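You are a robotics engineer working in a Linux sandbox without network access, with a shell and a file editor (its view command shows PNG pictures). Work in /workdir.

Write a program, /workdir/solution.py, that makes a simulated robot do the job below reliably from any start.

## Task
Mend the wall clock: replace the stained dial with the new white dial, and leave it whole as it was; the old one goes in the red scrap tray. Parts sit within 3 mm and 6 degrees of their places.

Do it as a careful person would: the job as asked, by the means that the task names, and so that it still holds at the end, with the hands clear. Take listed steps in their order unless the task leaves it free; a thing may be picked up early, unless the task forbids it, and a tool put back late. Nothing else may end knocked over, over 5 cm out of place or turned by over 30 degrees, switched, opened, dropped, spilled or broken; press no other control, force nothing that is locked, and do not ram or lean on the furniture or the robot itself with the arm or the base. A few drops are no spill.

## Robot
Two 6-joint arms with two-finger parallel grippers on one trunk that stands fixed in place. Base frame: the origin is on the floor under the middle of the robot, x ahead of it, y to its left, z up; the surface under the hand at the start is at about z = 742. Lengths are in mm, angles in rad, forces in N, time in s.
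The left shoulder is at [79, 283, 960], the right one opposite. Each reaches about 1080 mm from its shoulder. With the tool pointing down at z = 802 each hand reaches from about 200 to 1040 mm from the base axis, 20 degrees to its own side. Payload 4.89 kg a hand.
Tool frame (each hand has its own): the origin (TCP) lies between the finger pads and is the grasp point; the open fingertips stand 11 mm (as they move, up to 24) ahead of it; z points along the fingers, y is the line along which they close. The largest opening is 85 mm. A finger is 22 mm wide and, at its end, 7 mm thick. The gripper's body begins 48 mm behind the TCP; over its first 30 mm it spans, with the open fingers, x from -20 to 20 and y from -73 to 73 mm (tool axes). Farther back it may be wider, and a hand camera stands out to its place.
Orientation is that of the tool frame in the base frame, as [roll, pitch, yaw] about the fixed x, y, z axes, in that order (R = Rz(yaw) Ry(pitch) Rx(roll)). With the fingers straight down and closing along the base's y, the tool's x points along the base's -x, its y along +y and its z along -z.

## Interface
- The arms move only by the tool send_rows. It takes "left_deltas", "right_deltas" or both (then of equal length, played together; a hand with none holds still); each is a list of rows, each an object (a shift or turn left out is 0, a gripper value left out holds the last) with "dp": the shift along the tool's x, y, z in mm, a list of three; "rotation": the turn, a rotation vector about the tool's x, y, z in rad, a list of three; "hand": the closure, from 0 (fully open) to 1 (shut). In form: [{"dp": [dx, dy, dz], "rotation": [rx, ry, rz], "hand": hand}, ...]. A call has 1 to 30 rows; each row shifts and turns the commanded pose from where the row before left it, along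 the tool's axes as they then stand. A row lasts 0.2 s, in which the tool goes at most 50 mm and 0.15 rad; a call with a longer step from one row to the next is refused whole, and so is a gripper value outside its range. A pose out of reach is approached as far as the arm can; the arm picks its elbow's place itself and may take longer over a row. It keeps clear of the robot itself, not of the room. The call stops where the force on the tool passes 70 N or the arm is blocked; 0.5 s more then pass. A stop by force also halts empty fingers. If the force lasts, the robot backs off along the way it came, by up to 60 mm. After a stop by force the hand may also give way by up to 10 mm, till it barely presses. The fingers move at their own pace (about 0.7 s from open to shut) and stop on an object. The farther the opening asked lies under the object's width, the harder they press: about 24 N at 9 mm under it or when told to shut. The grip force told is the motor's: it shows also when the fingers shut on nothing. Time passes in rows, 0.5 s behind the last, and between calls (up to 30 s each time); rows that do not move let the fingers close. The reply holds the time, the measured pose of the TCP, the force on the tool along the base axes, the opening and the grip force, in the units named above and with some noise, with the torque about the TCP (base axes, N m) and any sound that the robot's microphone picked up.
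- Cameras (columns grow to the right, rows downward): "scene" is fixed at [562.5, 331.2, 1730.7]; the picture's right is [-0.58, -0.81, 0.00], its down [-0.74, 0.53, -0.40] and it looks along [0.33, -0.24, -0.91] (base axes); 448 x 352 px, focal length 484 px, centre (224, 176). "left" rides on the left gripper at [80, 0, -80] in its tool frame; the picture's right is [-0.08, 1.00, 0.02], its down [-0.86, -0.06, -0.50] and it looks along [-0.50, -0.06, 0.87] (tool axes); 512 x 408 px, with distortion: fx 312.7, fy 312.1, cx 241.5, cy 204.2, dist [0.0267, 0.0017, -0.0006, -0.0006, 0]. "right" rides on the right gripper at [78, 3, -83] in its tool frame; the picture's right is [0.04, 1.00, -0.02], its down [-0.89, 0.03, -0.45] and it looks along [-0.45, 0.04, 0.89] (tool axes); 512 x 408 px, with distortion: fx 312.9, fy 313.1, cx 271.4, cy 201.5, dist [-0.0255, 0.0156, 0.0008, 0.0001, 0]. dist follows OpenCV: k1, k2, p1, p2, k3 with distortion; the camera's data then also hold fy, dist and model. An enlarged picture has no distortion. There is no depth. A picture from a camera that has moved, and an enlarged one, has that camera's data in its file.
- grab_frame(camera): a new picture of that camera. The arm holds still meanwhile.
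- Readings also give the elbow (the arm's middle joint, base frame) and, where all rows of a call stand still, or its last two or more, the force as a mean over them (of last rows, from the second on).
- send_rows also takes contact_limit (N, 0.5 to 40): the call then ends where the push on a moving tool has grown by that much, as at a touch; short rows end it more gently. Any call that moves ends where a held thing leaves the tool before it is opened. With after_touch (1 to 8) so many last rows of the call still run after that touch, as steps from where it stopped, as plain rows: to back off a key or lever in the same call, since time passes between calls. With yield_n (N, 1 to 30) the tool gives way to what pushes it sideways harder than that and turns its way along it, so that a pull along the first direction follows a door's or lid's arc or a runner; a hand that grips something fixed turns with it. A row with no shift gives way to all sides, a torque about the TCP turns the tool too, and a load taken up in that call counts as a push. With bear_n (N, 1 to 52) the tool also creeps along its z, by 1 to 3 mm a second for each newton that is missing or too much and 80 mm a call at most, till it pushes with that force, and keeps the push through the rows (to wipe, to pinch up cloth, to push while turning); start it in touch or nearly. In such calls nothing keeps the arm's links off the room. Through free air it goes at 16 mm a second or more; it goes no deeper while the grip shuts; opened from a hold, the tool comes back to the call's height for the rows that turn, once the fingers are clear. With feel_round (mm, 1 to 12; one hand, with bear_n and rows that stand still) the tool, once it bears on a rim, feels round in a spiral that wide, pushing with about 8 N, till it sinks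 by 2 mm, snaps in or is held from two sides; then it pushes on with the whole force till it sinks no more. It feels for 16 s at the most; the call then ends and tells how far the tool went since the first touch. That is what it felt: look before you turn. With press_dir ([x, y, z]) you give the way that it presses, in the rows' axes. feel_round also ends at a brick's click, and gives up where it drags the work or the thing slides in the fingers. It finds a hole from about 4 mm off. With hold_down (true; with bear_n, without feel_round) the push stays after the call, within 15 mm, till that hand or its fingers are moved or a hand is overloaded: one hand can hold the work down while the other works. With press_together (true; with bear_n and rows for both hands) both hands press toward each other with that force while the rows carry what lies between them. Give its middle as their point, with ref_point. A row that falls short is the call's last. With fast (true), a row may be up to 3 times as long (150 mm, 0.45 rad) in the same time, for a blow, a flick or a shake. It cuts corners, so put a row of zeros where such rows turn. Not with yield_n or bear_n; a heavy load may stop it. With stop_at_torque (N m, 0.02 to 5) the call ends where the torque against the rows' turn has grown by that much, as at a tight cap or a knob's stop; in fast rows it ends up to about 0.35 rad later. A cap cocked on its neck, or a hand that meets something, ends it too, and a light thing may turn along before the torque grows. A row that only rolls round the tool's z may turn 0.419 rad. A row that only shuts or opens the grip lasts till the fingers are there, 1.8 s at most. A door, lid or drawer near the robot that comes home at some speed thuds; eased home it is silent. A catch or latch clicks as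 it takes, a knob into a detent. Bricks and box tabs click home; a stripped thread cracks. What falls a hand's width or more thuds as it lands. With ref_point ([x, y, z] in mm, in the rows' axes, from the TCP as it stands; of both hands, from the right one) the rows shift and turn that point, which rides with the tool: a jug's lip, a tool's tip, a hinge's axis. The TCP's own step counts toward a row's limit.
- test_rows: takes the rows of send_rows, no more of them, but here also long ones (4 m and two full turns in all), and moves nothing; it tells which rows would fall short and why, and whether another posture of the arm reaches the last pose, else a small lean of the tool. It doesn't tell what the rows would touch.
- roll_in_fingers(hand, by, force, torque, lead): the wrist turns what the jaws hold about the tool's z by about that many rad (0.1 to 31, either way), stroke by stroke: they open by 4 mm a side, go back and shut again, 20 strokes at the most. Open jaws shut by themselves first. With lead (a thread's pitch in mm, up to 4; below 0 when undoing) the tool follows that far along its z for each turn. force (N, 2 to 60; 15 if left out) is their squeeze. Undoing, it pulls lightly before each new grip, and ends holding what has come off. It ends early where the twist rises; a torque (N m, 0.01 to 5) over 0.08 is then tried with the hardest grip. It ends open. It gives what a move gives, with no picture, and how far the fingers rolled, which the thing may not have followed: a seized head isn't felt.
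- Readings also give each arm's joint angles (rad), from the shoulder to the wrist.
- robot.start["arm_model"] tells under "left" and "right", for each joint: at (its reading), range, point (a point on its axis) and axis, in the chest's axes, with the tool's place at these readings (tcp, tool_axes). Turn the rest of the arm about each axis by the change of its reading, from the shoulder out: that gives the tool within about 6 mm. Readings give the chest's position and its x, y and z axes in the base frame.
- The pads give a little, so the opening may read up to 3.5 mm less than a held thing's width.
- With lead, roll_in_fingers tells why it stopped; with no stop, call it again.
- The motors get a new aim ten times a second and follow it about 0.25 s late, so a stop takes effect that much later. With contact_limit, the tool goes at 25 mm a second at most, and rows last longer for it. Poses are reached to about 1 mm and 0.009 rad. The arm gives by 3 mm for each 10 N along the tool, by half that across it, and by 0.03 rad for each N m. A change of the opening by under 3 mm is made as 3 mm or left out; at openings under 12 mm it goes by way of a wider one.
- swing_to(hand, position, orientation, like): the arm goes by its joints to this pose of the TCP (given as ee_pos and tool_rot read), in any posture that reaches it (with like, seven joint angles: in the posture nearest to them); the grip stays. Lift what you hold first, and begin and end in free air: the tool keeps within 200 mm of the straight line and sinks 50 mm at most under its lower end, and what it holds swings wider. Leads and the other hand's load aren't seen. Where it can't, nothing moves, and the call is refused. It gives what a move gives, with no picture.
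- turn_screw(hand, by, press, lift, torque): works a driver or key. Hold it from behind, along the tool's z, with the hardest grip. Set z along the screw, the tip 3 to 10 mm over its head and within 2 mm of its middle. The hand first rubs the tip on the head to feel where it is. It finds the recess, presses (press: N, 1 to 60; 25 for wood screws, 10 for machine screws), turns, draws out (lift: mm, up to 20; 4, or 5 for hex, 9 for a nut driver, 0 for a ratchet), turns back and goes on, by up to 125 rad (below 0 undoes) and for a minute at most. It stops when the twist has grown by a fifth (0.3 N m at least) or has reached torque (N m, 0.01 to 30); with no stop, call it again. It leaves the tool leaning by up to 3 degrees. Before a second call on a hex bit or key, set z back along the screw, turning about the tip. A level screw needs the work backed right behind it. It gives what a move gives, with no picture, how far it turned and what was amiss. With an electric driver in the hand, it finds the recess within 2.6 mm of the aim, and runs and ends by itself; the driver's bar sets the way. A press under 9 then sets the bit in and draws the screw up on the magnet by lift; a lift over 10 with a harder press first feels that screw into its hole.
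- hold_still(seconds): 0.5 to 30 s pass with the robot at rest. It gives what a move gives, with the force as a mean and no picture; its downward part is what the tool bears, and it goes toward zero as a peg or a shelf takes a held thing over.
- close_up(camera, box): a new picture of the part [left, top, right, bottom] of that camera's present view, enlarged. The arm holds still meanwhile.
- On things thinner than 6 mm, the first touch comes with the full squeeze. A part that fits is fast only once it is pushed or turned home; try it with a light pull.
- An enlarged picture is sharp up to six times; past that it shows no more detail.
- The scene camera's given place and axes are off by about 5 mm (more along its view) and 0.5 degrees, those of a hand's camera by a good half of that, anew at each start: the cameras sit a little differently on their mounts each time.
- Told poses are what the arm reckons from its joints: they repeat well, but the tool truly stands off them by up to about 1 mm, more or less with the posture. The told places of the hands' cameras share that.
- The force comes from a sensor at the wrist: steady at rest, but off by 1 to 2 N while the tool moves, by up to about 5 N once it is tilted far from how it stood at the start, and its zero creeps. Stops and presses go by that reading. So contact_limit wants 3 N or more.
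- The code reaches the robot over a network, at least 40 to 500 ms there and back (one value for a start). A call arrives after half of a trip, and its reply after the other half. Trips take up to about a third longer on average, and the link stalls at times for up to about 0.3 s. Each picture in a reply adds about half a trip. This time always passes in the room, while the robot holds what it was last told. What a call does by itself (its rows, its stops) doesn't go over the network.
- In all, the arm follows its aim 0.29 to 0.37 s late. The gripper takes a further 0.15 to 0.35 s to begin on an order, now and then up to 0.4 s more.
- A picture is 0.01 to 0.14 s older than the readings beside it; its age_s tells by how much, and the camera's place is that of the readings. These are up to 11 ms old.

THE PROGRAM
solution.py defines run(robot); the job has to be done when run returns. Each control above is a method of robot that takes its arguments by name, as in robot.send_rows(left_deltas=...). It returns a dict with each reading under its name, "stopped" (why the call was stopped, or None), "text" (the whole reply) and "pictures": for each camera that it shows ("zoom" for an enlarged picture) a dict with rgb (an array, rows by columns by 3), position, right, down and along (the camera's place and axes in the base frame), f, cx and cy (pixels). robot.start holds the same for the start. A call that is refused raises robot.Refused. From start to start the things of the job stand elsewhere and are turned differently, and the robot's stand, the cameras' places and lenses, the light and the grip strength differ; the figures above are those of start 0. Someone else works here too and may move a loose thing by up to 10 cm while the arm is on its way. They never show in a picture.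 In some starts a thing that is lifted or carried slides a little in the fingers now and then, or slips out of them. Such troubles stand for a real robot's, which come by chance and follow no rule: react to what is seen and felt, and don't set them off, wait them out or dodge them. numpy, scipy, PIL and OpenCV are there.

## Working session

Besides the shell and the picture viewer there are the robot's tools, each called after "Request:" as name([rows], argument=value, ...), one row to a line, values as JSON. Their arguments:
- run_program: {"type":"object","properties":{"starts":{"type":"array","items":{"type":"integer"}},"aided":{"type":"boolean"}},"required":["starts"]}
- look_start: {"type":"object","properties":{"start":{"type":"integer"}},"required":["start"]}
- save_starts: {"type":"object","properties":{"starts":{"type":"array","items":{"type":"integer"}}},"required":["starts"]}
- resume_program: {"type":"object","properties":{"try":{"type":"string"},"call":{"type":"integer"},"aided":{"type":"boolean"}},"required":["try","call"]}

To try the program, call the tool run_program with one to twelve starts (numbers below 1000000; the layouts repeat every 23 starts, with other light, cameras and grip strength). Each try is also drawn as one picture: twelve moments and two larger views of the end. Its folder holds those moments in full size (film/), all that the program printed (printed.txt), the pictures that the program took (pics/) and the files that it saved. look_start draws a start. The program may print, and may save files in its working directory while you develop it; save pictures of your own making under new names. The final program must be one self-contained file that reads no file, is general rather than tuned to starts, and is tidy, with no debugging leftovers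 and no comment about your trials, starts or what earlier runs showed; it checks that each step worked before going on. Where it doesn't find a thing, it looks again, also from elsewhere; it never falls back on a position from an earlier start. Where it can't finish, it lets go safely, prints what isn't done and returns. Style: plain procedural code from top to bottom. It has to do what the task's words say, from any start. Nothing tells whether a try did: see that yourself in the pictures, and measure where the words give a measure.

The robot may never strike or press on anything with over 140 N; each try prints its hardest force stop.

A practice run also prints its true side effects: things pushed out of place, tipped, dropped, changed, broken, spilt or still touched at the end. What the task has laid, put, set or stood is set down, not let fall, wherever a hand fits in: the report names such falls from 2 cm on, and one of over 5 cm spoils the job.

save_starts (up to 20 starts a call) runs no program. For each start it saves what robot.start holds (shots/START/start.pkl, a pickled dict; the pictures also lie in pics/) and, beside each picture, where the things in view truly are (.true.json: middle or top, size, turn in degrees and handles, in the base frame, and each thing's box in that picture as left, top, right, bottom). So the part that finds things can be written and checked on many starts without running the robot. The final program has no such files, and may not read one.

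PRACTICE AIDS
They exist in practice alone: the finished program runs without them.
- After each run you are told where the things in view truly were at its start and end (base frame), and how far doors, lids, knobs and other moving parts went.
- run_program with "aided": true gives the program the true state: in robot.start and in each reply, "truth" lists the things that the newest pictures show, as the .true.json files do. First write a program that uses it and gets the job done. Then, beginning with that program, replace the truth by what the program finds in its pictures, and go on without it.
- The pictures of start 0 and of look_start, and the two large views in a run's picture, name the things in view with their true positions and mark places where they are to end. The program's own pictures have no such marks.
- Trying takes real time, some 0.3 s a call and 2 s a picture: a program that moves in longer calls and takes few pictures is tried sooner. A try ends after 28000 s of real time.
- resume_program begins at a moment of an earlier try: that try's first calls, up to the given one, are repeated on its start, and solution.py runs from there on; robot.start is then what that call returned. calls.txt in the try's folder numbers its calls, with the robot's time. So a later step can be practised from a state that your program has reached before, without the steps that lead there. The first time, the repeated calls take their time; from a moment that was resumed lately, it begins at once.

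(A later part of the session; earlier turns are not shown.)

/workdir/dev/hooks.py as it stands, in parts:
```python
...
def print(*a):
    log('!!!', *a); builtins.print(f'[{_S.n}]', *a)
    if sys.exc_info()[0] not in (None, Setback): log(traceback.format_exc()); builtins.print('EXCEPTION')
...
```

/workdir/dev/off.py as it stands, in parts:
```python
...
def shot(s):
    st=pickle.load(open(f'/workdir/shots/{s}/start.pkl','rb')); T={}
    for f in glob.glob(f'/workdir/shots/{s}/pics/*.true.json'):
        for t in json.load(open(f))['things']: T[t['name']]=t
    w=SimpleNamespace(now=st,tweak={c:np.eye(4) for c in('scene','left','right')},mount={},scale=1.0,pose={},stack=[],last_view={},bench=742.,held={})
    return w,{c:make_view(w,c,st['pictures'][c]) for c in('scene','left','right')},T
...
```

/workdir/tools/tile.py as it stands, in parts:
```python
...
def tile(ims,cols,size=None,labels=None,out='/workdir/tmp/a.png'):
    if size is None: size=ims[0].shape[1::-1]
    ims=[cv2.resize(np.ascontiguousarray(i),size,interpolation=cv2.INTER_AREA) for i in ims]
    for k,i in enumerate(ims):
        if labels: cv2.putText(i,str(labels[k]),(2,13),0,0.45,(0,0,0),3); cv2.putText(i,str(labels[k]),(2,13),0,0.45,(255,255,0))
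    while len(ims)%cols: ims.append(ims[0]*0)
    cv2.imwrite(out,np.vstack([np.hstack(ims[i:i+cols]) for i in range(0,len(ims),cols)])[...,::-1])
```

```bash
cd /workdir && cat dev/off.py dev/p1.py dev/hooks.py dev/r1.py; ls shots | tr '\n' ' '; ls runs | tail -40 | tr '\n' ' '; grep -n "^def " src/30_vision.py
```

```text
import sys,glob,pickle,json,time; sys.path[:0]=['/workdir/tools']
from tile import tile
for f in sorted(glob.glob('/workdir/src/*.py')): exec(compile(open(f).read(),f,'exec'))
np.set_printoptions(precision=2,suppress=True,linewidth=200)
def shot(s):
    st=pickle.load(open(f'/workdir/shots/{s}/start.pkl','rb')); T={}
    for f in glob.glob(f'/workdir/shots/{s}/pics/*.true.json'):
        for t in json.load(open(f))['things']: T[t['name']]=t
    w=SimpleNamespace(now=st,tweak={c:np.eye(4) for c in('scene','left','right')},mount={},scale=1.0,pose={},stack=[],last_view={},bench=742.,held={})
    return w,{c:make_view(w,c,st['pictures'][c]) for c in('scene','left','right')},T
def draw(w,view,items,k=2):
    im=cv2.resize((view.rgb*(0.6+0.4*view.clear[...,None])+(1-view.clear[...,None])*[0,0,50]).astype(np.uint8),None,fx=k,fy=k)
    for shape,pose in items:
        M=to_camera(w,view,pose); e=outline(shape,place_of(inverse(M)))
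        for u in np.clip(pixels(view,apply(M,e[:,:3])),-999,9999): cv2.circle(im,tuple(np.round((u*k+(k-1)/2)*16).astype(int).tolist()),26,(0,255,255),-1,cv2.LINE_AA,4)
    return im
class Trace:
    def __init__(s, d):
        d='/workdir/runs/'+d; f=open(d+'/trace.pkl','rb'); s.views={}; s.calls=[]
        while True:
            try: r=pickle.load(f)
            except Exception: break
            if r[0]=='view': s.views[r[1]]=r
            else: s.calls.append(r)
    def view(s,i,pose=None,clear=None):
        r=s.views[i]; dec=lambda b:cv2.imdecode(np.frombuffer(b,np.uint8),-1).astype(np.float32)
        v=SimpleNamespace(**r[4],rgb=dec(r[5]),clear=dec(clear or r[7])/255,fields={}); v.n=r[2]; v.camera=r[3]; v.truth=r[6]
        if pose is not None: v.pose=pose
        return v
    def heavy(s,x):
        if isinstance(x,tuple) and len(x) and isinstance(x[0],str) and x[0]=='view': return s.view(*x[1:])
        if isinstance(x,tuple) and len(x) and isinstance(x[0],str) and x[0]=='packed': return cv2.imdecode(np.frombuffer(x[1],np.uint8),-1).astype(float)
        if isinstance(x,list): return [s.heavy(v) for v in x]
        if isinstance(x,dict): return {k:s.heavy(v) for k,v in x.items()}
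        return x.copy() if isinstance(x,np.ndarray) else x
    def state(s,c):
        w=SimpleNamespace(**s.heavy(c[3])); w.n=c[2]; w.trace=s
        return (w,*s.heavy(c[4]))
    def each(s,name,n=None):
        for c in s.calls:
            if c[1]==name and n in (None,c[2]): yield s.state(c)
    def at(s,name,n=None): return next(s.each(name,n))
def _next(w,zoom):
    for i,r in w.trace.views.items():
        if r[2]>w.n and (r[4]['dist'] is None and r[4]['fx']>500 or r[4]['dist'] is None and r[3]!='scene')==zoom:
            w.n=r[2]; return w.trace.view(i)
def look(w,camera):
    w.last_view[camera]=_next(w,False); return w.last_view[camera]
def look_closely(w,camera,points): return _next(w,True)
def true_pose(v,n):
    t=v.truth[n]; a=np.radians(t['yaw']+90)
    return level(np.array([*t['centre'][:2],t['foot_top_z'][0]])-(n!='tray')*heading(a)*(t['size'][1]-t['size'][0])/2,a)
def world(s):
    w0,V,T=shot(s); t=time.time()
    w=new_world(SimpleNamespace(start=w0.now)); w.mount=w0.mount; seat_all(w,np.eye(4))
    for h in HANDS: align_to_fingers(w,h,[V[h]])
    ok=spot_clock(w,V['scene']); e=place_of(w.pose['case'])[:2]-T['cream bezel']['centre'][:2]; es=w.scale-T['cream bezel']['size'][0]/174
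    w.scale=T['clock case']['size'][1]/229.3; w.bench=T['clock case']['foot_top_z'][0]
    w.pose['case']=level((*T['cream bezel']['centre'][:2],w.bench),np.radians(T['clock case']['yaw']+90)); w.pose.update({n:seat_of(w,n) for n in w.stack})
    w.main = min(HANDS, key=lambda hand: np.linalg.norm(place_of(w.pose["case"]) - w.shoulder[hand]))
    align_scene_camera(w,V['scene']); map_bench(w,list(V.values()))
    ok2=spot_tray(w,V['scene']) or spot_tray(w,V['left'])
    tr=T.get('scrap'); d=T['white dial']; y=np.radians(d['yaw']+90)
    w.pose['white dial']=level(np.array([*d['centre'][:2],w.bench])-5*heading(y),y)
    map_bench(w,list(V.values()))
    return w
from off import *
import os,copy
def W(s):
    p=f'/workdir/tmp/w{s}.pkl'
    if not os.path.exists(p): w=world(s); w.last_view={}; pickle.dump(w,open(p,'wb'))
    return pickle.load(open(p,'rb'))
if __name__=='__main__':
  for s in map(int,sys.argv[1:]):
    w=W(s); print(s,place_of(w.pose['case'])[:2],end=' ')
    for name in ('bezel','cap'):
        t=time.time()
        try: hand,grip,g2,place=plan_move(w,name,'bench')
        except Setback as e: print('!!',e,end=' '); w.stack.remove(name); w.pose[name]=level((500,0,742)); continue
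        S=steadying_poses(w,OTHER[hand],name); tool=(w.pose[name]@grip)[None]
        P,(c,)=side_by_side(tool,WIDTH[name],*S); p=P[c.argmin()]
        at=apply(inverse(w.pose["case"])@p,np.array([[-10.5*np.sign(p[2,0]),0,tip_length(S[2])]]))[0]
        print(f'[{name} n{np.isfinite(S[1]).sum()} {hand[0]} mylean{grip[2,0]:.2f} c{c.min():.1f} lean{np.arcsin(p[2,0]):.1f} room{room_between(tool,WIDTH[name],p[None],S[2])[0,0]:.0f} r{np.hypot(*at[:2]):.0f} dir{np.degrees(np.arctan2(p[1,2],p[0,2])):.0f} span{posture(w,OTHER[hand],p)[0]:.0f} {time.time()-t:.1f}s]',end=' ')
        w.stack.remove(name); w.pose[name]=place
    print()


# ======================= DEV HOOKS
import sys, pickle, time, traceback, builtins
np.set_printoptions(precision=2, suppress=True, linewidth=220)
_LOG = open('log.txt', 'w'); _TRACE = open('trace.pkl', 'wb'); _S = SimpleNamespace(n=0, truth={}, w=None, views=0, t=0, fmax=0, fresh=set())
_TN = {'clock case': 'case', 'brass hand cap': 'cap', 'cream bezel': 'bezel', 'red scrap tray': 'tray'}
def log(*a): _LOG.write(' '.join(map(str, a)) + '\n'); _LOG.flush()
def print(*a):
    log('!!!', *a); builtins.print(f'[{_S.n}]', *a)
    if sys.exc_info()[0] not in (None, Setback): log(traceback.format_exc()); builtins.print('EXCEPTION')
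def _dump(x): pickle.dump(x, _TRACE); _TRACE.flush()
def _truth(r):
    if r.get('truth'): _S.fresh = set()
    for t in r.get('truth') or []:
        if 'centre' in t:
            n = _TN.get(t['name'], t['name']); n = 'bezel' if 'bezel' in n else 'cap' if 'hand cap' in n else n
            _S.truth[n] = t; _S.fresh.add(n)
def _tp(n):
    t = _S.truth[n]; a = np.radians(t['yaw'] + 90)
    return level(np.array([*t['centre'][:2], t['foot_top_z'][0]]) - (n != 'tray') * heading(a) * (t['size'][1] - t['size'][0]) / 2, a)
def _cmp(w, n):
    if n not in w.pose: return f'{n}: unknown'
    s = f"{n} at {place_of(w.pose[n])} yaw {np.degrees(yaw_of(w.pose[n])):.1f} tilt {np.degrees(tilt_of(w.pose[n])):.1f}"
    if n in _S.fresh: s += f"  ERR {place_of(w.pose[n]) - place_of(_tp(n))} yaw {np.degrees(wrap(yaw_of(w.pose[n]) - yaw_of(_tp(n)))):.1f} truetilt {_S.truth[n]['tilt']}"
    return s
class _Spy:
    def __init__(s, robot): s.r, s.start, s.Refused = robot, robot.start, robot.Refused; _truth(s.start)
    def __getattr__(s, name):
        def call(**kw):
            r = getattr(s.r, name)(**kw); _S.n += 1; _truth(r)
            if name in ('grab_frame', 'close_up'): return r
            _S.t = r['time']
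            extra = [l for l in r['text'].split('\n') if not l.startswith(('left', 'right', 'chest', 'time', 'hardest', 'stops so', 'stopped', 'truth'))]
            for h in HANDS:
                if h + '_deltas' in kw or kw.get('hand') == h:
                    rows = kw.get(h + '_deltas', [])
                    log(f"      #{_S.n} t={r['time']:.0f} {h[0]} {len(rows)}r {({k: v for k, v in kw.items() if 'deltas' not in k and k != 'press_dir'} or '')} p={r[h+'_ee_pos']} F={r[h+'_force']} gap={r[h+'_finger_gap']}/{r[h+'_grasp_force']:.0f}" + (f" otherF={r[OTHER[h]+'_force']} {r[OTHER[h]+'_ee_pos']}" if np.linalg.norm(r[OTHER[h]+'_force']) > 4 else ''), (r['stopped'] or '').split('; the commanded')[0][:220], [e[:110] for e in extra if e and e not in (r['stopped'] or '')] or '')
            return r
        return call
def _light(x):
    if isinstance(x, SimpleNamespace) and hasattr(x, 'rgb'): return ('view', x.id, x.pose, cv2.imencode('.png', (x.clear * 255).astype(np.uint8))[1].tobytes())
    if isinstance(x, (list, tuple)): return [_light(v) for v in x]
    if isinstance(x, dict): return {k: _light(v) for k, v in x.items() if k not in ('pictures', 'truth', 'text', 'arm_model')}
    if isinstance(x, np.ndarray) and x.size > 5000: return ('packed', cv2.imencode('.png', x.astype(np.uint16))[1].tobytes())
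    return x
_make_view = make_view
def make_view(w, camera, picture):
    v = _make_view(w, camera, picture); v.id = _S.views; _S.views += 1
    _dump(('view', v.id, _S.n, camera, {k: x for k, x in vars(v).items() if k not in ('rgb', 'clear', 'fields')}, cv2.imencode('.png', v.rgb.astype(np.uint8))[1].tobytes(), {n: _S.truth[n] for n in _S.fresh}, _light(v)[3]))
    return v
def _spy(name, tell, snap=True, before=None):
    if name not in globals(): return
    inner = globals()[name]
    def outer(w, *a, **k):
        _S.w = w; t0 = time.process_time()
        if snap: _dump(('call', name, _S.n, _light({k: v for k, v in vars(w).items() if k != 'robot'}), _light(a)))
        if before: log(before(w, *a))
        r = inner(w, *a, **k)
        if tell: log(f"  {name} [{time.process_time() - t0:.1f}s] {tell(w, r, *a)}")
        return r
    globals()[name] = outer
_spy('search', lambda w, r, v, sh, seeds, *a: f"  v{v[0].id} n={len(seeds)} mark {r[1]:.2f}", False)
_spy('read_noon', lambda w, r, v, *a: f"  v{v.id} match {r[1]:.2f}", False)
_spy('spot_clock', lambda w, r, *a: f"{r} scale {w.scale:.3f} " + _cmp(w, 'case'))
_spy('survey_clock', lambda w, r, *a: f"scale {w.scale:.4f} true {_S.truth.get('case', {'size': [0, 0]})['size'][1] / 229.3:.4f} tweak {place_of(w.tweak[w.main])} " + _cmp(w, 'case'))
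_spy('track_clock', lambda w, r, *a: f"{r} " + _cmp(w, 'case'))
_spy('read_clock_turn', lambda w, r, *a: f"{r} " + _cmp(w, 'case'))
_spy('spot_tray', lambda w, r, *a: f"{r} " + _cmp(w, 'tray') + f" size {getattr(w, 'tray_size', 0)}")
_spy('track_tray', lambda w, r, *a: f"{r} " + _cmp(w, 'tray'))
_spy('spot_white_dial', lambda w, r, *a: f"{r} " + _cmp(w, 'white dial'))
_spy('find_lying', lambda w, r, h, v, n: f"{r} " + _cmp(w, n))
_spy('measure_grip', lambda w, r, *a: f'{r} ' + _cmp(w, w.held) + f" intool {place_of(inverse(w.grip))}")
_spy('inspect', lambda w, r, h, n: _cmp(w, n))
_spy('find_again', lambda w, r, h, n: f"{r} {whereabouts(w, n)} " + _cmp(w, n))
_spy('likely_spots', lambda w, r, h, n, s, reach: f"{reach} {np.round(r).tolist()}")
_spy('hunt', lambda w, r, v, n, s, reach: f"{reach} v{v[0].id} mark {r[1]:.2f} at {place_of(r[0])} tilt {np.degrees(tilt_of(r[0])):.0f}")
_spy('lower_to_seat', lambda w, r, h, p: f"{bool(r)} over {height_over(w, h, p @ w.grip):.1f}")
_spy('read_pointers', None)
_spy('map_bench', lambda w, r, *a: f"front {w.front} wall {w.wall}")
_spy('plan_move', lambda w, r, n, g: f"{r[0]} -> {r[2]} {place_of(r[3])} grip {place_of(r[1])} lean {np.pi - tilt_of(r[1]):.2f}")
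_spy('pick_up', None, True, lambda w, n, g: f"===== {n} -> {g}   (call {_S.n}, t={_S.t})")
for _n in ('mount', 'set_down', 'line_up', 'press_home', 'pull_off'): _spy(_n, None, True, lambda w, *a, _n=_n: f" -- {_n}")
_run = run
def run(robot):
    try: _run(_Spy(robot))
    except Exception: print(traceback.format_exc()[-900:])
    log(f"END t={_S.t} cpu={time.process_time():.0f} views={_S.views}")
from off import *
for s in range(23):
    w,V,T=shot(s); st=w.now; c=np.array(T['cream bezel']['centre'][:2])
    print(s,'clock',c,'bear',int(np.degrees(np.arctan2(c[1],c[0]))),'d',int(np.hypot(*c)),'noon',T['clock case']['yaw']+90,'| L',np.round(st['left_ee_pos']).astype(int),'pan',int(np.degrees(posture(new_world(SimpleNamespace(start=st)),'left',tool_pose(w,'left'))[1])),'yaw',int(np.degrees(st['left_tool_rot'][2])),'el',np.round(st['left_elbow']).astype(int),'R',np.round(st['right_ee_pos']).astype(int),'| cam',place_of(V['scene'].pose).round().astype(int),'door',T.get('door',{}).get('centre'))
print({k:v for k,v in shot(19)[2].items() if 'door' in k or 'bench' in k or 'top' in k}); print(list(shot(19)[2]),list(shot(15)[2]))
0 1 10 11 12 13 14 15 16 17 18 19 2 20 21 22 23 24 25 26 27 28 29 3 30 31 32 33 34 37 38 39 4 40 41 42 46 47 48 49 5 50 51 52 53 54 55 56 57 6 61 62 65 69 7 70 71 72 73 74 75 76 77 78 79 8 80 9 021_start56 022_start48 022_start50 022_start51 022_start53 022_start54 022_start55 022_start56 022_start57 023_start69 023_start70 023_start71 023_start74 024_start100 024_start101 024_start102 024_start103 024_start92 024_start93 024_start94 024_start95 024_start96 024_start97 024_start98 024_start99 025_start12 025_start13 025_start14 025_start15 025_start16 025_start17 025_start18 025_start19 025_start20 025_start21 025_start22 027_start12 027_start14 027_start18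 028_start14 3:def tool_pose(w, hand):
7:def pixels(view, points):
19:def sample(image, at):
27:def make_view(w, camera, picture):
49:def listen(w, reply):
55:def look(w, camera):
60:def look_closely(w, camera, points):
71:def to_camera(w, view, pose):
76:def with_mask(view, clear):
80:def behind(w, view, name):
91:def in_sight(w, view, pose, edges):
96:def flatten(view, points):
104:def edge_field(view, blur):
116:def agreement(view, shape, poses, blur):
136:def nearest_edges(view, shape, pose, reach):
159:def fit(sights, poses_at, spread, reach=1.5):
187:def refine(w, views, shape, pose, spread, pivot=None):
198:def marks_of(w, views, shape, poses, blur=0.3):
207:def mark_of(w, views, shape, pose):
211:def search(w, views, shape, seeds, spacing, spread, pivot=None, tries=4):
233:def scatter(pose, reach, spacing, turns=(0,), heights=(0,)):
241:def read_noon(w, view, pose):
260:def read_blade(w, views, shape, pose):
266:def finger_sight(view):
271:def align_to_fingers(w, hand, views):
```

```bash
cd /workdir/dev && python3 r1.py | cut -c1-260 && cat > v1.py <<'E'
from off import *
ims=[];lab=[]
for s in map(int,sys.argv[1:]):
    w,V,T=shot(s); ims.append(V['scene'].rgb.astype(np.uint8)); lab.append(str(s))
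tile(ims,4,(448,352),lab)
E
python3 v1.py 12 13 14 15 16 17 18 19 20 21 22 38; cat ../tools/tile.py
```

```text
0 clock [854.  44.] bear 2 d 855 noon -9.0 | L [ 647  366 1076] pan 7 yaw -179 el [ 147  425 1376] R [ 570 -173 1081] | cam [ 562  331 1731] door None
1 clock [890. 165.] bear 10 d 905 noon -20.0 | L [566 352 999] pan 7 yaw 179 el [  88  417 1384] R [ 541 -147 1012] | cam [ 641  422 1791] door None
2 clock [821. -47.] bear -3 d 822 noon -9.0 | L [ 585  184 1048] pan -10 yaw 179 el [ 136  399 1378] R [ 689 -252 1012] | cam [ 600  -12 1777] door None
3 clock [849. 141.] bear 9 d 860 noon -26.0 | L [ 613  521 1058] pan 24 yaw -179 el [ 120  439 1380] R [ 637 -132  998] | cam [ 641  419 1749] door None
4 clock [841. 129.] bear 8 d 850 noon 8.0 | L [532 335 992] pan 5 yaw -179 el [  60  413 1385] R [ 557  -68 1066] | cam [ 488  152 1817] door None
5 clock [769. 165.] bear 12 d 786 noon -10.0 | L [ 511  353 1029] pan 8 yaw 179 el [  22  407 1383] R [ 560  -24 1048] | cam [ 608  118 1750] door None
6 clock [803. 122.] bear 8 d 812 noon -4.0 | L [ 428  362 1046] pan 11 yaw -179 el [ -72  385 1362] R [ 548 -120 1041] | cam [ 465  214 1790] door None
7 clock [847. 167.] bear 11 d 863 noon 8.0 | L [ 554  391 1086] pan 12 yaw -179 el [  50  411 1385] R [ 545 -131 1094] | cam [ 687  180 1803] door None
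8 clock [803. 170.] bear 11 d 820 noon -6.0 | L [ 526  483 1078] pan 24 yaw -179 el [  31  399 1384] R [ 610 -118 1046] | cam [ 557  388 1753] door None
9 clock [737. 224.] bear 16 d 770 noon 4.0 | L [ 501  500 1017] pan 27 yaw -179 el [  24  393 1383] R [ 558  -53 1076] | cam [ 587  370 1754] door None
10 clock [722. 254.] bear 19 d 765 noon 14.0 | L [486 523 997] pan 31 yaw 179 el [  23  389 1382] R [ 560    2 1026] | cam [ 468  227 1755] door None
11 clock [806. 245.] bear 16 d 842 noon 15.0 | L [ 550  492 1036] pan 23 yaw 179 el [  63  414 1385] R [ 560   21 1052] | cam [ 614  244 1778] door None
12 clock [849. -13.] bear 0 d 849 noon -19.0 | L [ 491  270 1060] pan -2 yaw -179 el [  12  415 1382] R [ 625 -193  991] | cam [ 646  120 1840] door None
13 clock [860.  52.] bear 3 d 861 noon -5.0 | L [ 685  327 1070] pan 3 yaw -179 el [ 189  421 1365] R [ 549 -114 1042] | cam [ 633 -203 1724] door None
14 clock [788. -11.] bear 0 d 788 noon -1.0 | L [ 704  366 1043] pan 7 yaw 180 el [ 206  431 1359] R [ 617 -253 1039] | cam [ 513  178 1733] door None
15 clock [632. 354.] bear 29 d 724 noon 44.0 | L [ 424  488 1090] pan 31 yaw -179 el [ -60  338 1359] R [560  -9 989] | cam [ 512  330 1805] door None
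16 clock [ 770. -218.] bear -15 d 800 noon -34.0 | L [ 598  113 1063] pan -17 yaw -179 el [ 171  378 1368] R [ 609 -397 1020] | cam [ 494    8 1751] door None
17 clock [854. -76.] bear -5 d 857 noon -21.0 | L [ 639  146 1041] pan -13 yaw 179 el [ 197  380 1360] R [ 687 -385  989] | cam [ 644  131 1740] door None
18 clock [852. -39.] bear -2 d 852 noon -28.0 | L [ 562  265 1096] pan -2 yaw 180 el [  78  412 1385] R [ 693 -365 1065] | cam [ 584 -153 1825] door None
19 clock [ 763. -406.] bear -28 d 864 noon -37.0 | L [ 560  -18 1092] pan -29 yaw -180 el [ 196  335 1354] R [ 455 -603 1036] | cam [ 473 -273 1796] door None
20 clock [737. 236.] bear 17 d 773 noon 17.0 | L [ 458  528 1058] pan 34 yaw 179 el [ -15  361 1374] R [ 641  -84 1006] | cam [ 553  346 1766] door None
21 clock [818. 219.] bear 14 d 846 noon 17.0 | L [ 491  427 1026] pan 19 yaw 180 el [   1  392 1380] R [641 -81 988] | cam [ 440  315 1731] door None
22 clock [878.  82.] bear 5 d 881 noon 18.0 | L [ 600  399 1016] pan 12 yaw 179 el [ 112  424 1382] R [ 544 -135 1055] | cam [ 625  169 1806] door None
{}
['clock case', 'white dial', 'hour hand', 'minute hand', 'brass hand cap', 'cream bezel', 'stained dial', 'scrap', 'fern stamp', 'dark wax puck'] ['clock case', 'white dial', 'hour hand', 'minute hand', 'brass hand cap', 'cream bezel', 'stained dial', 'scrap',
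import cv2,numpy as np
def tile(ims,cols,size=None,labels=None,out='/workdir/tmp/a.png'):
    if size is None: size=ims[0].shape[1::-1]
    ims=[cv2.resize(np.ascontiguousarray(i),size,interpolation=cv2.INTER_AREA) for i in ims]
    for k,i in enumerate(ims):
        if labels: cv2.putText(i,str(labels[k]),(2,13),0,0.45,(0,0,0),3); cv2.putText(i,str(labels[k]),(2,13),0,0.45,(255,255,0))
    while len(ims)%cols: ims.append(ims[0]*0)
    cv2.imwrite(out,np.vstack([np.hstack(ims[i:i+cols]) for i in range(0,len(ims),cols)])[...,::-1])
```

View /workdir/tmp/a.png

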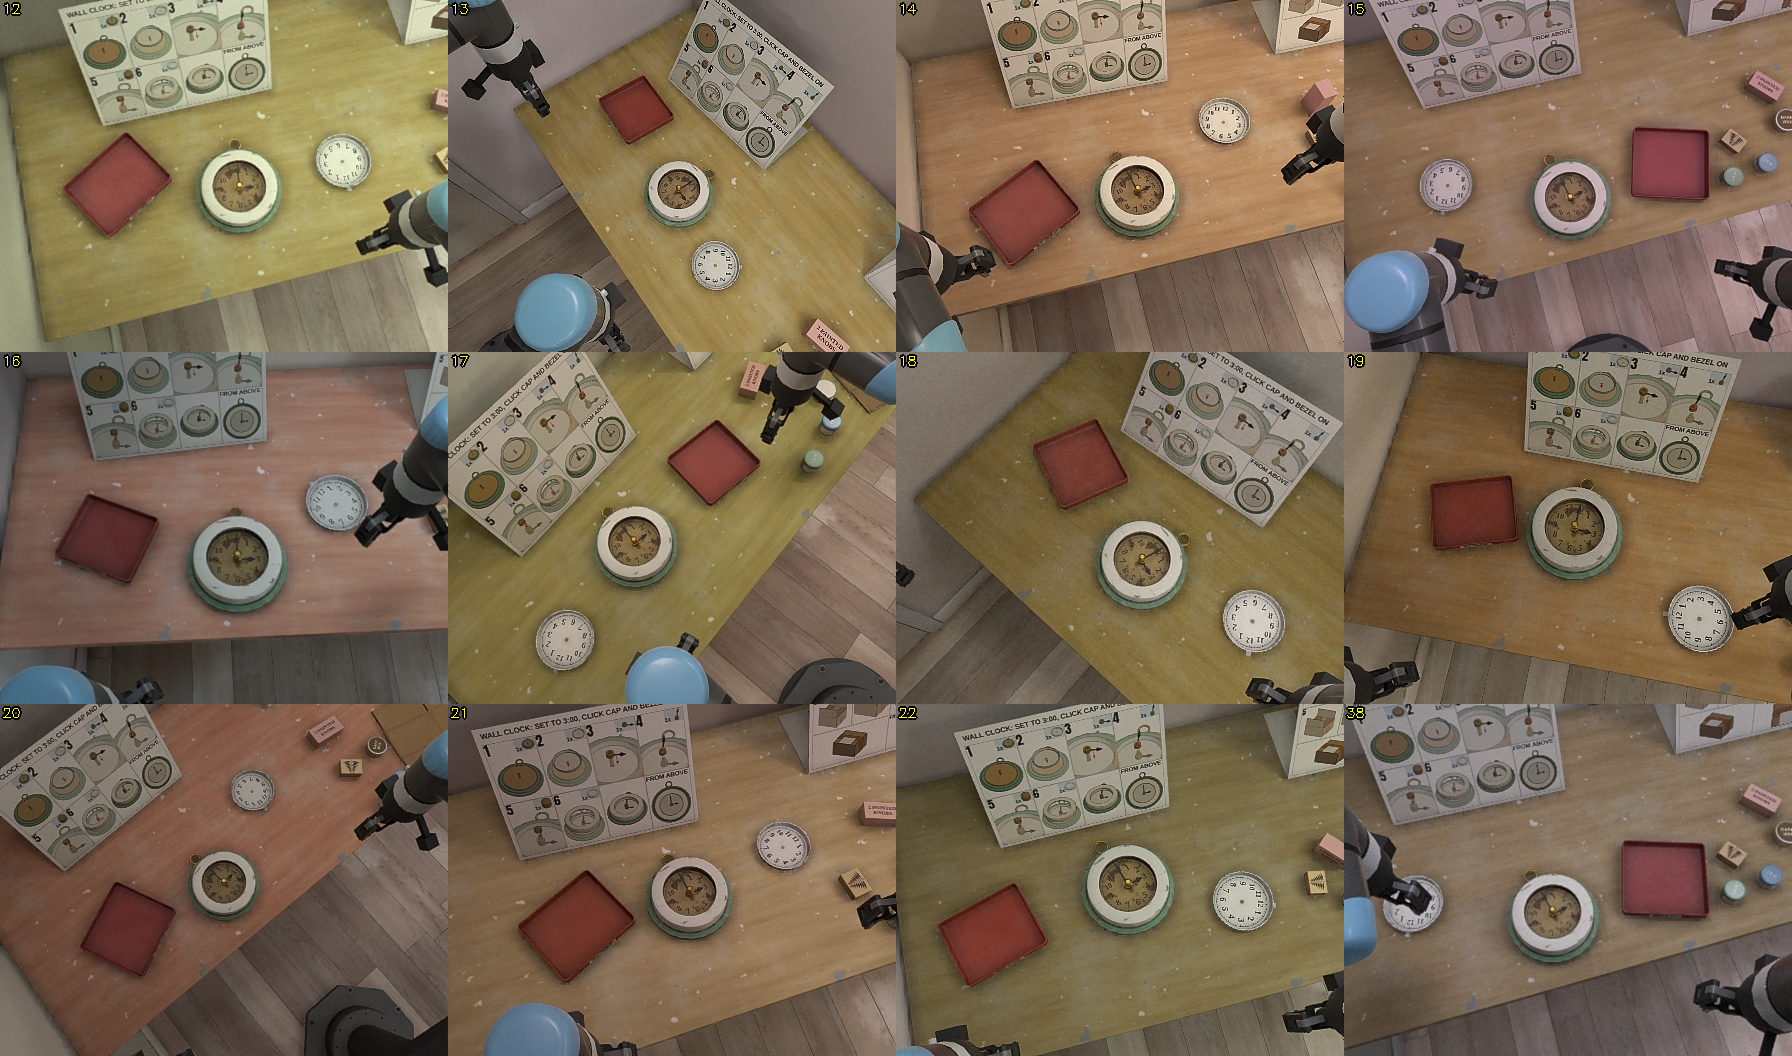

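```bash
cd /workdir && cat solution.py; sed -n 100,130p runs/025_start14/calls.txt | cut -c1-170; ls runs/025_start14 runs/025_start14/pics | head -70 | tr '\n' ' '; cat runs/025_start14/printed.txt | head
```

```text
import numpy as np
def run(robot):
    def show(tag):
        r=robot.grab_frame(camera='right'); T={t['name']:t for t in r['truth']}
        print(tag,r['right_ee_pos'],r['right_force'],r['right_finger_gap'],r['right_grasp_force'],{k:(T[k]['centre'],T[k]['tilt']) for k in('hour hand','stained dial') if k in T}); return r
    def go(dz,n,**k):
        r=robot.send_rows(right_deltas=[{'dp':[0,0,dz/n]}]*n+[{}]*3,**k); print('  go',dz,r['right_ee_pos'],r['right_force'],(r['stopped'] or '')[:40],[l for l in r['text'].splitlines() if l.startswith('heard')])
    def gap(g): robot.send_rows(right_deltas=[{'hand':1-g/85},{}])
    show('start')
    for k in range(3):
        go(-7,10); show('7'); go(-13,4); show('20')
        go(17,6); go(8,16,contact_limit=(3,3,10)[k]); show('down'); gap(33); robot.hold_still(seconds=2); show('open'); go(-1,1); gap(0)
    go(-7,10); show('7'); go(-13,4); show('20')
100 208.0 s grab_frame
101 208.4 s close_up
102 215.8 s send_rows
103 216.0 s grab_frame
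104 216.6 s close_up
105 218.9 s send_rows
106 221.2 s send_rows
107 223.0 s send_rows
108 225.3 s send_rows
109 229.2 s send_rows
110 229.4 s grab_frame
111 229.8 s close_up
112 231.7 s send_rows
113 234.7 s send_rows
114 237.3 s send_rows
115 239.2 s send_rows
116 241.9 s send_rows
117 242.1 s grab_frame
118 242.7 s close_up
119 249.2 s send_rows
120 249.5 s grab_frame
121 251.9 s send_rows
122 253.2 s send_rows
123 254.4 s send_rows
124 256.7 s send_rows
125 258.3 s send_rows
126 261.6 s send_rows
127 264.3 s send_rows
128 268.9 s send_rows
129 269.2 s grab_frame
130 269.6 s close_up
runs/025_start14: calls.txt film film.png pics printed.txt solution.py  runs/025_start14/pics: 000_left.json 000_left.png 000_right.json 000_right.png 000_scene.json 000_scene.png 003_left.json 003_left.png 004_right.json 004_right.png 006_scene.json 006_scene.png 009_right.json 009_right.png 011_right.json 011_right.png 014_right.json 014_right.png 016_right.json 016_right.png 019_scene.json 019_scene.png 020_left.json 020_left.png 021_right.json 021_right.png 022_zoom.json 022_zoom.png 025_right.json 025_right.png 053_right.json 053_right.png 061_right.json 061_right.png 063_right.json 063_right.png 092_right.json 092_right.png 093_zoom.json 093_zoom.png 100_right.json 100_right.png 101_zoom.json 101_zoom.png 105_right.json 105_right.png 115_right.json 115_right.png 116_zoom.json 116_zoom.png 119_right.json 119_right.png 120_zoom.json 120_zoom.png 122_right.json 122_right.png 123_zoom.json 123_zoom.png 125_right.json 125_right.png 126_zoom.json Setback: stopped in row 5 (right hand): the held thing left the tool; the commanded pose is now the measured one
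Setback: the hour hand did not come to stand at the right height
Setback: the fingers missed the stained dial
Setback: the fingers missed the stained dial
Setback: the fingers missed the stained dial
Setback: the fingers missed the stained dial
Setback: the fingers missed the stained dial
Setback: the fingers missed the stained dial
Stopped: there were too many setbacks. Not done: stained dial to the tray, white dial to the clock, hour hand to the clock, minute hand to the clock, cap to the clock, bezel to the clock.
```

```bash
cd /workdir && cat > solution.py <<'E'
import numpy as np
def run(robot):
    def show(tag):
        r=robot.grab_frame(camera='right'); T={t['name']:t for t in r['truth']}
        print(tag,{k[:4]:(T[k]['centre'],T[k]['tilt'],T[k]['yaw']) for k in('hour hand','stained dial') if k in T}); return r
    def go(dz,n,**k):
        r=robot.send_rows(right_deltas=[{'dp':[0,0,dz/n]}]*n+[{}]*3,**k); print('  go',dz,r['right_ee_pos'],r['right_force'],r['right_finger_gap'],(r['stopped'] or '')[:40],[l for l in r['text'].splitlines() if l.startswith('heard')])
    def gap(g): robot.send_rows(right_deltas=[{'hand':1-g/85},{}])
    show('start'); go(0,1)
    for k in range(2):
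        go(-7,10); show('7'); go(-13,4); show('20')
        go(17,6); go(8,16,contact_limit=3); show('down'); gap(33); robot.hold_still(seconds=2); show('open'); go(-1,1); gap(0)
    go(-7,10); show('7'); go(-13,4); show('20'); go(-30,8); show('50')
E
```

```text
(no output)
```

Request:
resume_program(try="025_start14", call=124, aided=true)

```text
start 14: the program ran to its end; ended at 311 s after 32 calls; force stops 0; side effects: ck hour is still touched; picture: runs/029_start14/film.png
truly, at the start (base frame, mm): clock case middle [803.0, -11.0, 774.0], turned -91.0 degrees; white dial middle [873.0, -311.0, 750.0], turned -129.0 degrees; hour hand middle [788.0, -25.0, 782.0], turned 179.0 degrees; minute hand middle [811.0, -11.0, 792.0], turned -91.0 degrees; brass hand cap middle [788.0, -11.0, 805.0], turned -91.0 degrees; cream bezel middle [788.0, -11.0, 784.0], turned -91.0 degrees; stained dial middle [793.0, -11.0, 782.0], turned -91.0 degrees; scrap top [872.0, 243.0, 746.0], turned -76.0 degrees; red scrap tray middle [872.0, 243.0, 755.0], turned -76.0 degrees; green paint sample middle [559.0, -504.0, 762.0], turned -60.0 degrees; fern stamp middle [715.0, -495.0, 754.0], turned -8.0 degrees; pink knob pack middle [805.0, -541.0, 788.0], turned -3.0 degrees; blue paint sample middle [531.0, -581.0, 762.0], turned -58.0 degrees; dark wax puck middle [640.0, -597.0, 755.0], turned 126.0 degrees
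truly, at the end (base frame, mm): clock case middle [803.0, -11.0, 774.0], turned -91.0 degrees; white dial middle [873.0, -311.0, 750.0], turned -129.0 degrees; hour hand middle [788.0, -24.0, 833.0], turned 180.0 degrees; minute hand middle [722.0, -361.0, 747.0], turned -82.0 degrees; brass hand cap middle [869.0, -160.0, 749.0], turned -90.0 degrees; cream bezel middle [690.0, -209.0, 758.0], turned -91.0 degrees; stained dial middle [793.0, -11.0, 782.0], turned -90.0 degrees; scrap top [872.0, 243.0, 746.0], turned -76.0 degrees; red scrap tray middle [872.0, 243.0, 755.0], turned -76.0 degrees; leaflet middle [1190.0, -60.0, 874.0], turned -105.0 degrees
start {'hour': ([788.0, -25.0, 782.0], 0, 179.0), 'stai': ([793.0, -11.0, 782.0], 0, -91.0)}
  go 0 [788.2, -11.2, 803.4] [0.6, 1.0, 0.0] 32.0  []
  go -7 [788.2, -11.1, 810.2] [0.8, 0.2, -0.7] 32.0  []
7 {'hour': ([788.0, -25.0, 782.0], 0, 179.0), 'stai': ([793.0, -11.0, 782.0], 0, -91.0)}
  go -13 [788.2, -10.9, 823.5] [0.6, 0.4, 0.3] 32.0  []
20 {'hour': ([788.0, -25.0, 782.0], 0, 179.0), 'stai': ([793.0, -11.0, 782.0], 0, -91.0)}
  go 17 [788.2, -10.9, 806.4] [0.2, 0.4, -1.1] 32.0  []
  go 8 [788.0, -10.9, 800.5] [0.3, 0.0, 0.0] 32.0 stopped in row 17 (right hand): the forc []
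down {'hour': ([788.0, -25.0, 782.0], 0, 179.0), 'stai': ([793.0, -11.0, 782.0], 0, -91.0)}
open {'hour': ([788.0, -25.0, 782.0], 0, 179.0), 'stai': ([793.0, -11.0, 782.0], 0, -91.0)}
  go -1 [788.3, -11.0, 801.5] [-0.3, 0.2, -0.5] 32.0  []
  go -7 [788.1, -10.7, 808.4] [0.7, 0.4, -0.3] 18.0  []
7 {'hour': ([788.0, -25.0, 789.0], 0, 180.0), 'stai': ([793.0, -11.0, 782.0], 0, -91.0)}
  go -13 [788.1, -10.8, 821.5] [1.0, 0.1, -0.4] 18.0  []
20 {'hour': ([788.0, -25.0, 802.0], 0, 180.0), 'stai': ([793.0, -11.0, 782.0], 0, -91.0)}
  go 17 [788.3, -10.6, 804.8] [0.2, 1.4, -0.3] 18.0  []
  go 8 [788.3, -10.6, 801.3] [0.7, 0.6, 0.7] 18.0 stopped in row 9 (right hand): the force []
down {'hour': ([788.0, -24.0, 782.0], 0, 180.0), 'stai': ([793.0, -11.0, 782.0], 0, -91.0)}
open {'hour': ([788.0, -24.0, 782.0], 0, 179.0), 'stai': ([793.0, -11.0, 782.0], 0, -91.0)}
  go -1 [788.2, -10.5, 802.2] [-0.1, 0.5, 0.0] 33.2  []
  go -7 [788.2, -10.7, 809.3] [0.4, 0.6, -0.6] 18.0  []
7 {'hour': ([788.0, -24.0, 789.0], 0, 180.0), 'stai': ([793.0, -11.0, 782.0], 0, -90.0)}
  go -13 [788.1, -10.4, 822.0] [-0.3, 0.3, -0.7] 18.0  []
20 {'hour': ([788.0, -24.0, 802.0], 0, 180.0), 'stai': ([793.0, -11.0, 782.0], 0, -90.0)}
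  go -30 [788.1, -10.3, 852.9] [-0.1, 0.3, -1.1] 18.0  []
50 {'hour': ([788.0, -24.0, 833.0], 0, 180.0), 'stai': ([793.0, -11.0, 782.0], 0, -90.0)}
```

Request:
resume_program(try="025_start14", call=125, aided=true)

```text
start 14: the program ran to its end; ended at 312 s after 32 calls; force stops 0; side effects: ck case is still touched; picture: runs/030_start14/film.png
truly, at the start (base frame, mm): clock case middle [803.0, -11.0, 774.0], turned -91.0 degrees; white dial middle [873.0, -311.0, 750.0], turned -129.0 degrees; hour hand middle [788.0, -25.0, 782.0], turned 179.0 degrees; minute hand middle [811.0, -11.0, 792.0], turned -91.0 degrees; brass hand cap middle [788.0, -11.0, 805.0], turned -91.0 degrees; cream bezel middle [788.0, -11.0, 784.0], turned -91.0 degrees; stained dial middle [793.0, -11.0, 782.0], turned -91.0 degrees; scrap top [872.0, 243.0, 746.0], turned -76.0 degrees; red scrap tray middle [872.0, 243.0, 755.0], turned -76.0 degrees; green paint sample middle [559.0, -504.0, 762.0], turned -60.0 degrees; fern stamp middle [715.0, -495.0, 754.0], turned -8.0 degrees; pink knob pack middle [805.0, -541.0, 788.0], turned -3.0 degrees; blue paint sample middle [531.0, -581.0, 762.0], turned -58.0 degrees; dark wax puck middle [640.0, -597.0, 755.0], turned 126.0 degrees
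truly, at the end (base frame, mm): clock case middle [803.0, -12.0, 803.0], turned -91.0 degrees; white dial middle [873.0, -311.0, 750.0], turned -129.0 degrees; hour hand middle [788.0, -25.0, 812.0], turned -178.0 degrees; minute hand middle [722.0, -361.0, 747.0], turned -82.0 degrees; brass hand cap middle [869.0, -160.0, 749.0], turned -90.0 degrees; cream bezel middle [690.0, -209.0, 758.0], turned -91.0 degrees; stained dial middle [793.0, -12.0, 812.0], turned -90.0 degrees; scrap top [872.0, 243.0, 746.0], turned -76.0 degrees; red scrap tray middle [872.0, 243.0, 755.0], turned -76.0 degrees; leaflet middle [1190.0, -60.0, 874.0], turned -105.0 degrees
start {'hour': ([788.0, -25.0, 782.0], 0, 180.0), 'stai': ([793.0, -11.0, 782.0], 0, -90.0)}
  go 0 [788.1, -11.2, 803.1] [0.7, 0.9, -0.2] 18.0  []
  go -7 [788.1, -11.1, 809.8] [0.1, 0.5, -0.8] 18.0  []
7 {'hour': ([788.0, -25.0, 789.0], 0, 180.0), 'stai': ([793.0, -11.0, 789.0], 0, -90.0)}
  go -13 [788.2, -10.9, 823.0] [0.6, 0.7, -0.9] 18.0  []
20 {'hour': ([788.0, -25.0, 802.0], 0, 180.0), 'stai': ([793.0, -11.0, 802.0], 0, -90.0)}
  go 17 [788.3, -10.8, 805.7] [1.0, 0.1, -1.5] 18.0  []
  go 8 [788.1, -11.1, 803.4] [0.9, 0.1, -0.3] 18.0 stopped in row 10 (right hand): the forc []
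down {'hour': ([788.0, -24.0, 782.0], 0, 180.0), 'stai': ([793.0, -11.0, 782.0], 0, -90.0)}
open {'hour': ([788.0, -24.0, 782.0], 0, 180.0), 'stai': ([793.0, -11.0, 782.0], 0, -90.0)}
  go -1 [788.1, -10.9, 804.1] [1.2, 0.7, -0.8] 33.2  []
  go -7 [788.3, -11.0, 811.3] [0.6, 0.3, -0.7] 18.0  []
7 {'hour': ([788.0, -24.0, 789.0], 0, 180.0), 'stai': ([793.0, -11.0, 788.0], 5, -90.0)}
  go -13 [788.1, -10.8, 824.2] [0.7, 0.1, -1.3] 18.0  []
20 {'hour': ([788.0, -24.0, 802.0], 0, 180.0), 'stai': ([794.0, -11.0, 799.0], 14, -90.0)}
  go 17 [788.4, -10.6, 807.2] [-0.1, 0.6, -0.4] 18.0  []
  go 8 [788.0, -10.9, 804.2] [0.9, 0.2, -0.4] 18.0 stopped in row 11 (right hand): the forc []
down {'hour': ([788.0, -24.0, 782.0], 0, 180.0), 'stai': ([793.0, -11.0, 782.0], 0, -90.0)}
open {'hour': ([788.0, -24.0, 782.0], 0, 180.0), 'stai': ([793.0, -11.0, 782.0], 0, -90.0)}
  go -1 [788.2, -10.7, 805.1] [0.9, -0.2, -0.4] 33.2  []
  go -7 [788.2, -10.8, 811.9] [0.3, 0.5, -1.1] 18.0  []
7 {'hour': ([788.0, -24.0, 789.0], 0, 180.0), 'stai': ([794.0, -11.0, 788.0], 5, -90.0)}
  go -13 [787.9, -10.6, 822.5] [-0.2, -0.4, -2.4] 8.0 stopped in row 5 (right hand): the held  []
20 {'hour': ([788.0, -25.0, 782.0], 0, -178.0), 'stai': ([793.0, -11.0, 782.0], 0, -90.0)}
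  go -30 [788.1, -11.1, 852.4] [-0.1, 0.0, -10.2] 8.0  []
50 {'hour': ([788.0, -25.0, 812.0], 0, -178.0), 'stai': ([793.0, -12.0, 812.0], 0, -90.0)}
```

```bash
cd /workdir
cat > solution.py <<'E'
import numpy as np
def run(robot):
    def show(tag):
        r=robot.grab_frame(camera='right'); T={t['name']:t for t in r['truth']}
        print(tag,{k[:4]:(T[k]['centre'],T[k]['tilt'],T[k]['yaw'],T[k]['foot_top_z']) for k in('hour hand','stained dial') if k in T}); return r
    def go(dz,n,**k):
        r=robot.send_rows(right_deltas=[{'dp':[0,0,dz/n]}]*n+[{}]*3,**k); print('  go',dz,r['right_ee_pos'],r['right_force'],r['right_finger_gap'],(r['stopped'] or '')[:40],[l for l in r['text'].splitlines() if l.startswith('heard')])
    def gap(g): robot.send_rows(right_deltas=[{'hand':1-g/85},{}])
    def turn(a): robot.send_rows(right_deltas=[{'rotation':[0,0,a/4]}]*4+[{}])
    show('start'); gap(33); go(8,16,contact_limit=3); show('down'); go(-2.5,2); gap(0)
    go(-7,10); show('7'); go(-8,4); show('15'); go(12,6); go(8,16,contact_limit=3)
    turn(0.3); show('turned'); turn(-0.6); show('turned'); turn(0.3)
    go(-7,10); show('7'); go(-8,4); show('15')
E
```

```text
(no output)
```

Request:
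resume_program(try="025_start14", call=125, aided=true)

```text
start 14: the program ran to its end; ended at 293 s after 21 calls; force stops 0; side effects: ck hour is still touched; picture: runs/031_start14/film.png
truly, at the start (base frame, mm): clock case middle [803.0, -11.0, 774.0], turned -91.0 degrees; white dial middle [873.0, -311.0, 750.0], turned -129.0 degrees; hour hand middle [788.0, -25.0, 782.0], turned 179.0 degrees; minute hand middle [811.0, -11.0, 792.0], turned -91.0 degrees; brass hand cap middle [788.0, -11.0, 805.0], turned -91.0 degrees; cream bezel middle [788.0, -11.0, 784.0], turned -91.0 degrees; stained dial middle [793.0, -11.0, 782.0], turned -91.0 degrees; scrap top [872.0, 243.0, 746.0], turned -76.0 degrees; red scrap tray middle [872.0, 243.0, 755.0], turned -76.0 degrees; green paint sample middle [559.0, -504.0, 762.0], turned -60.0 degrees; fern stamp middle [715.0, -495.0, 754.0], turned -8.0 degrees; pink knob pack middle [805.0, -541.0, 788.0], turned -3.0 degrees; blue paint sample middle [531.0, -581.0, 762.0], turned -58.0 degrees; dark wax puck middle [640.0, -597.0, 755.0], turned 126.0 degrees
truly, at the end (base frame, mm): clock case middle [803.0, -11.0, 774.0], turned -91.0 degrees; white dial middle [873.0, -311.0, 750.0], turned -129.0 degrees; hour hand middle [793.0, -24.0, 797.0], turned -160.0 degrees; cream bezel middle [690.0, -209.0, 758.0], turned -91.0 degrees; stained dial middle [793.0, -11.0, 782.0], turned -90.0 degrees; scrap top [872.0, 243.0, 746.0], turned -76.0 degrees; red scrap tray middle [872.0, 243.0, 755.0], turned -76.0 degrees; leaflet middle [1190.0, -60.0, 874.0], turned -105.0 degrees
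start {'hour': ([788.0, -25.0, 782.0], 0, 180.0, [777.0, 787.0]), 'stai': ([793.0, -11.0, 782.0], 0, -90.0, [774.0, 790.0])}
  go 8 [788.1, -11.1, 800.3] [0.8, 0.5, 1.2] 33.2 stopped in row 11 (right hand): the forc []
down {'hour': ([794.0, -24.0, 782.0], 0, -156.0, [777.0, 787.0]), 'stai': ([793.0, -11.0, 782.0], 0, -90.0, [774.0, 790.0])}
  go -2.5 [788.2, -10.9, 802.8] [1.2, 0.7, -0.2] 33.2  []
  go -7 [788.1, -10.9, 809.3] [0.8, 1.0, -1.0] 17.2  []
7 {'hour': ([794.0, -24.0, 789.0], 0, -155.0, [784.0, 794.0]), 'stai': ([793.0, -11.0, 782.0], 0, -90.0, [774.0, 790.0])}
  go -8 [788.1, -11.0, 817.7] [0.4, 0.5, -0.7] 16.8  []
15 {'hour': ([794.0, -24.0, 797.0], 0, -155.0, [792.0, 802.0]), 'stai': ([793.0, -11.0, 782.0], 0, -90.0, [774.0, 790.0])}
  go 12 [788.3, -11.0, 805.5] [1.1, 1.1, -0.8] 16.8  []
  go 8 [788.1, -10.7, 802.4] [0.4, 0.8, 0.3] 16.8 stopped in row 10 (right hand): the forc []
turned {'hour': ([791.0, -25.0, 782.0], 3, -171.0, [776.0, 788.0]), 'stai': ([793.0, -11.0, 782.0], 0, -91.0, [774.0, 790.0])}
turned {'hour': ([797.0, -22.0, 782.0], 2, -143.0, [776.0, 788.0]), 'stai': ([793.0, -11.0, 782.0], 0, -90.0, [774.0, 790.0])}
  go -7 [788.4, -11.4, 809.1] [-0.3, 0.9, -0.5] 16.8  []
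7 {'hour': ([793.0, -24.0, 788.0], 2, -160.0, [782.0, 794.0]), 'stai': ([793.0, -11.0, 782.0], 0, -90.0, [774.0, 790.0])}
  go -8 [788.4, -11.4, 817.5] [1.3, 0.3, 0.0] 16.8  []
15 {'hour': ([793.0, -24.0, 797.0], 2, -160.0, [791.0, 803.0]), 'stai': ([793.0, -11.0, 782.0], 0, -90.0, [774.0, 790.0])}
```

Request:
save_starts(starts=[35,36,43,44,45,58,59,60,63,64,66,67,68,84,85,88,89,107,108,111])

```text
shots/35: start.pkl, pics/000_scene.true.json, pics/000_right.true.json, pics/000_left.true.json
shots/36: start.pkl, pics/000_scene.true.json, pics/000_right.true.json, pics/000_left.true.json
shots/43: start.pkl, pics/000_scene.true.json, pics/000_right.true.json, pics/000_left.true.json
shots/44: start.pkl, pics/000_scene.true.json, pics/000_right.true.json, pics/000_left.true.json
shots/45: start.pkl, pics/000_scene.true.json, pics/000_right.true.json, pics/000_left.true.json
shots/58: start.pkl, pics/000_scene.true.json, pics/000_right.true.json, pics/000_left.true.json
shots/59: start.pkl, pics/000_scene.true.json, pics/000_right.true.json, pics/000_left.true.json
shots/60: start.pkl, pics/000_scene.true.json, pics/000_right.true.json, pics/000_left.true.json
shots/63: start.pkl, pics/000_scene.true.json, pics/000_right.true.json, pics/000_left.true.json
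shots/64: start.pkl, pics/000_scene.true.json, pics/000_right.true.json, pics/000_left.true.json
shots/66: start.pkl, pics/000_scene.true.json, pics/000_right.true.json, pics/000_left.true.json
shots/67: start.pkl, pics/000_scene.true.json, pics/000_right.true.json, pics/000_left.true.json
shots/68: start.pkl, pics/000_scene.true.json, pics/000_right.true.json, pics/000_left.true.json
shots/84: start.pkl, pics/000_scene.true.json, pics/000_right.true.json, pics/000_left.true.json
shots/85: start.pkl, pics/000_scene.true.json, pics/000_right.true.json, pics/000_left.true.json
shots/88: start.pkl, pics/000_scene.true.json, pics/000_right.true.json, pics/000_left.true.json
shots/89: start.pkl, pics/000_scene.true.json, pics/000_right.true.json, pics/000_left.true.json
shots/107: start.pkl, pics/000_scene.true.json, pics/000_right.true.json, pics/000_left.true.json
shots/108: start.pkl, pics/000_scene.true.json, pics/000_right.true.json, pics/000_left.true.json
shots/111: start.pkl, pics/000_scene.true.json, pics/000_right.true.json, pics/000_left.true.json
```

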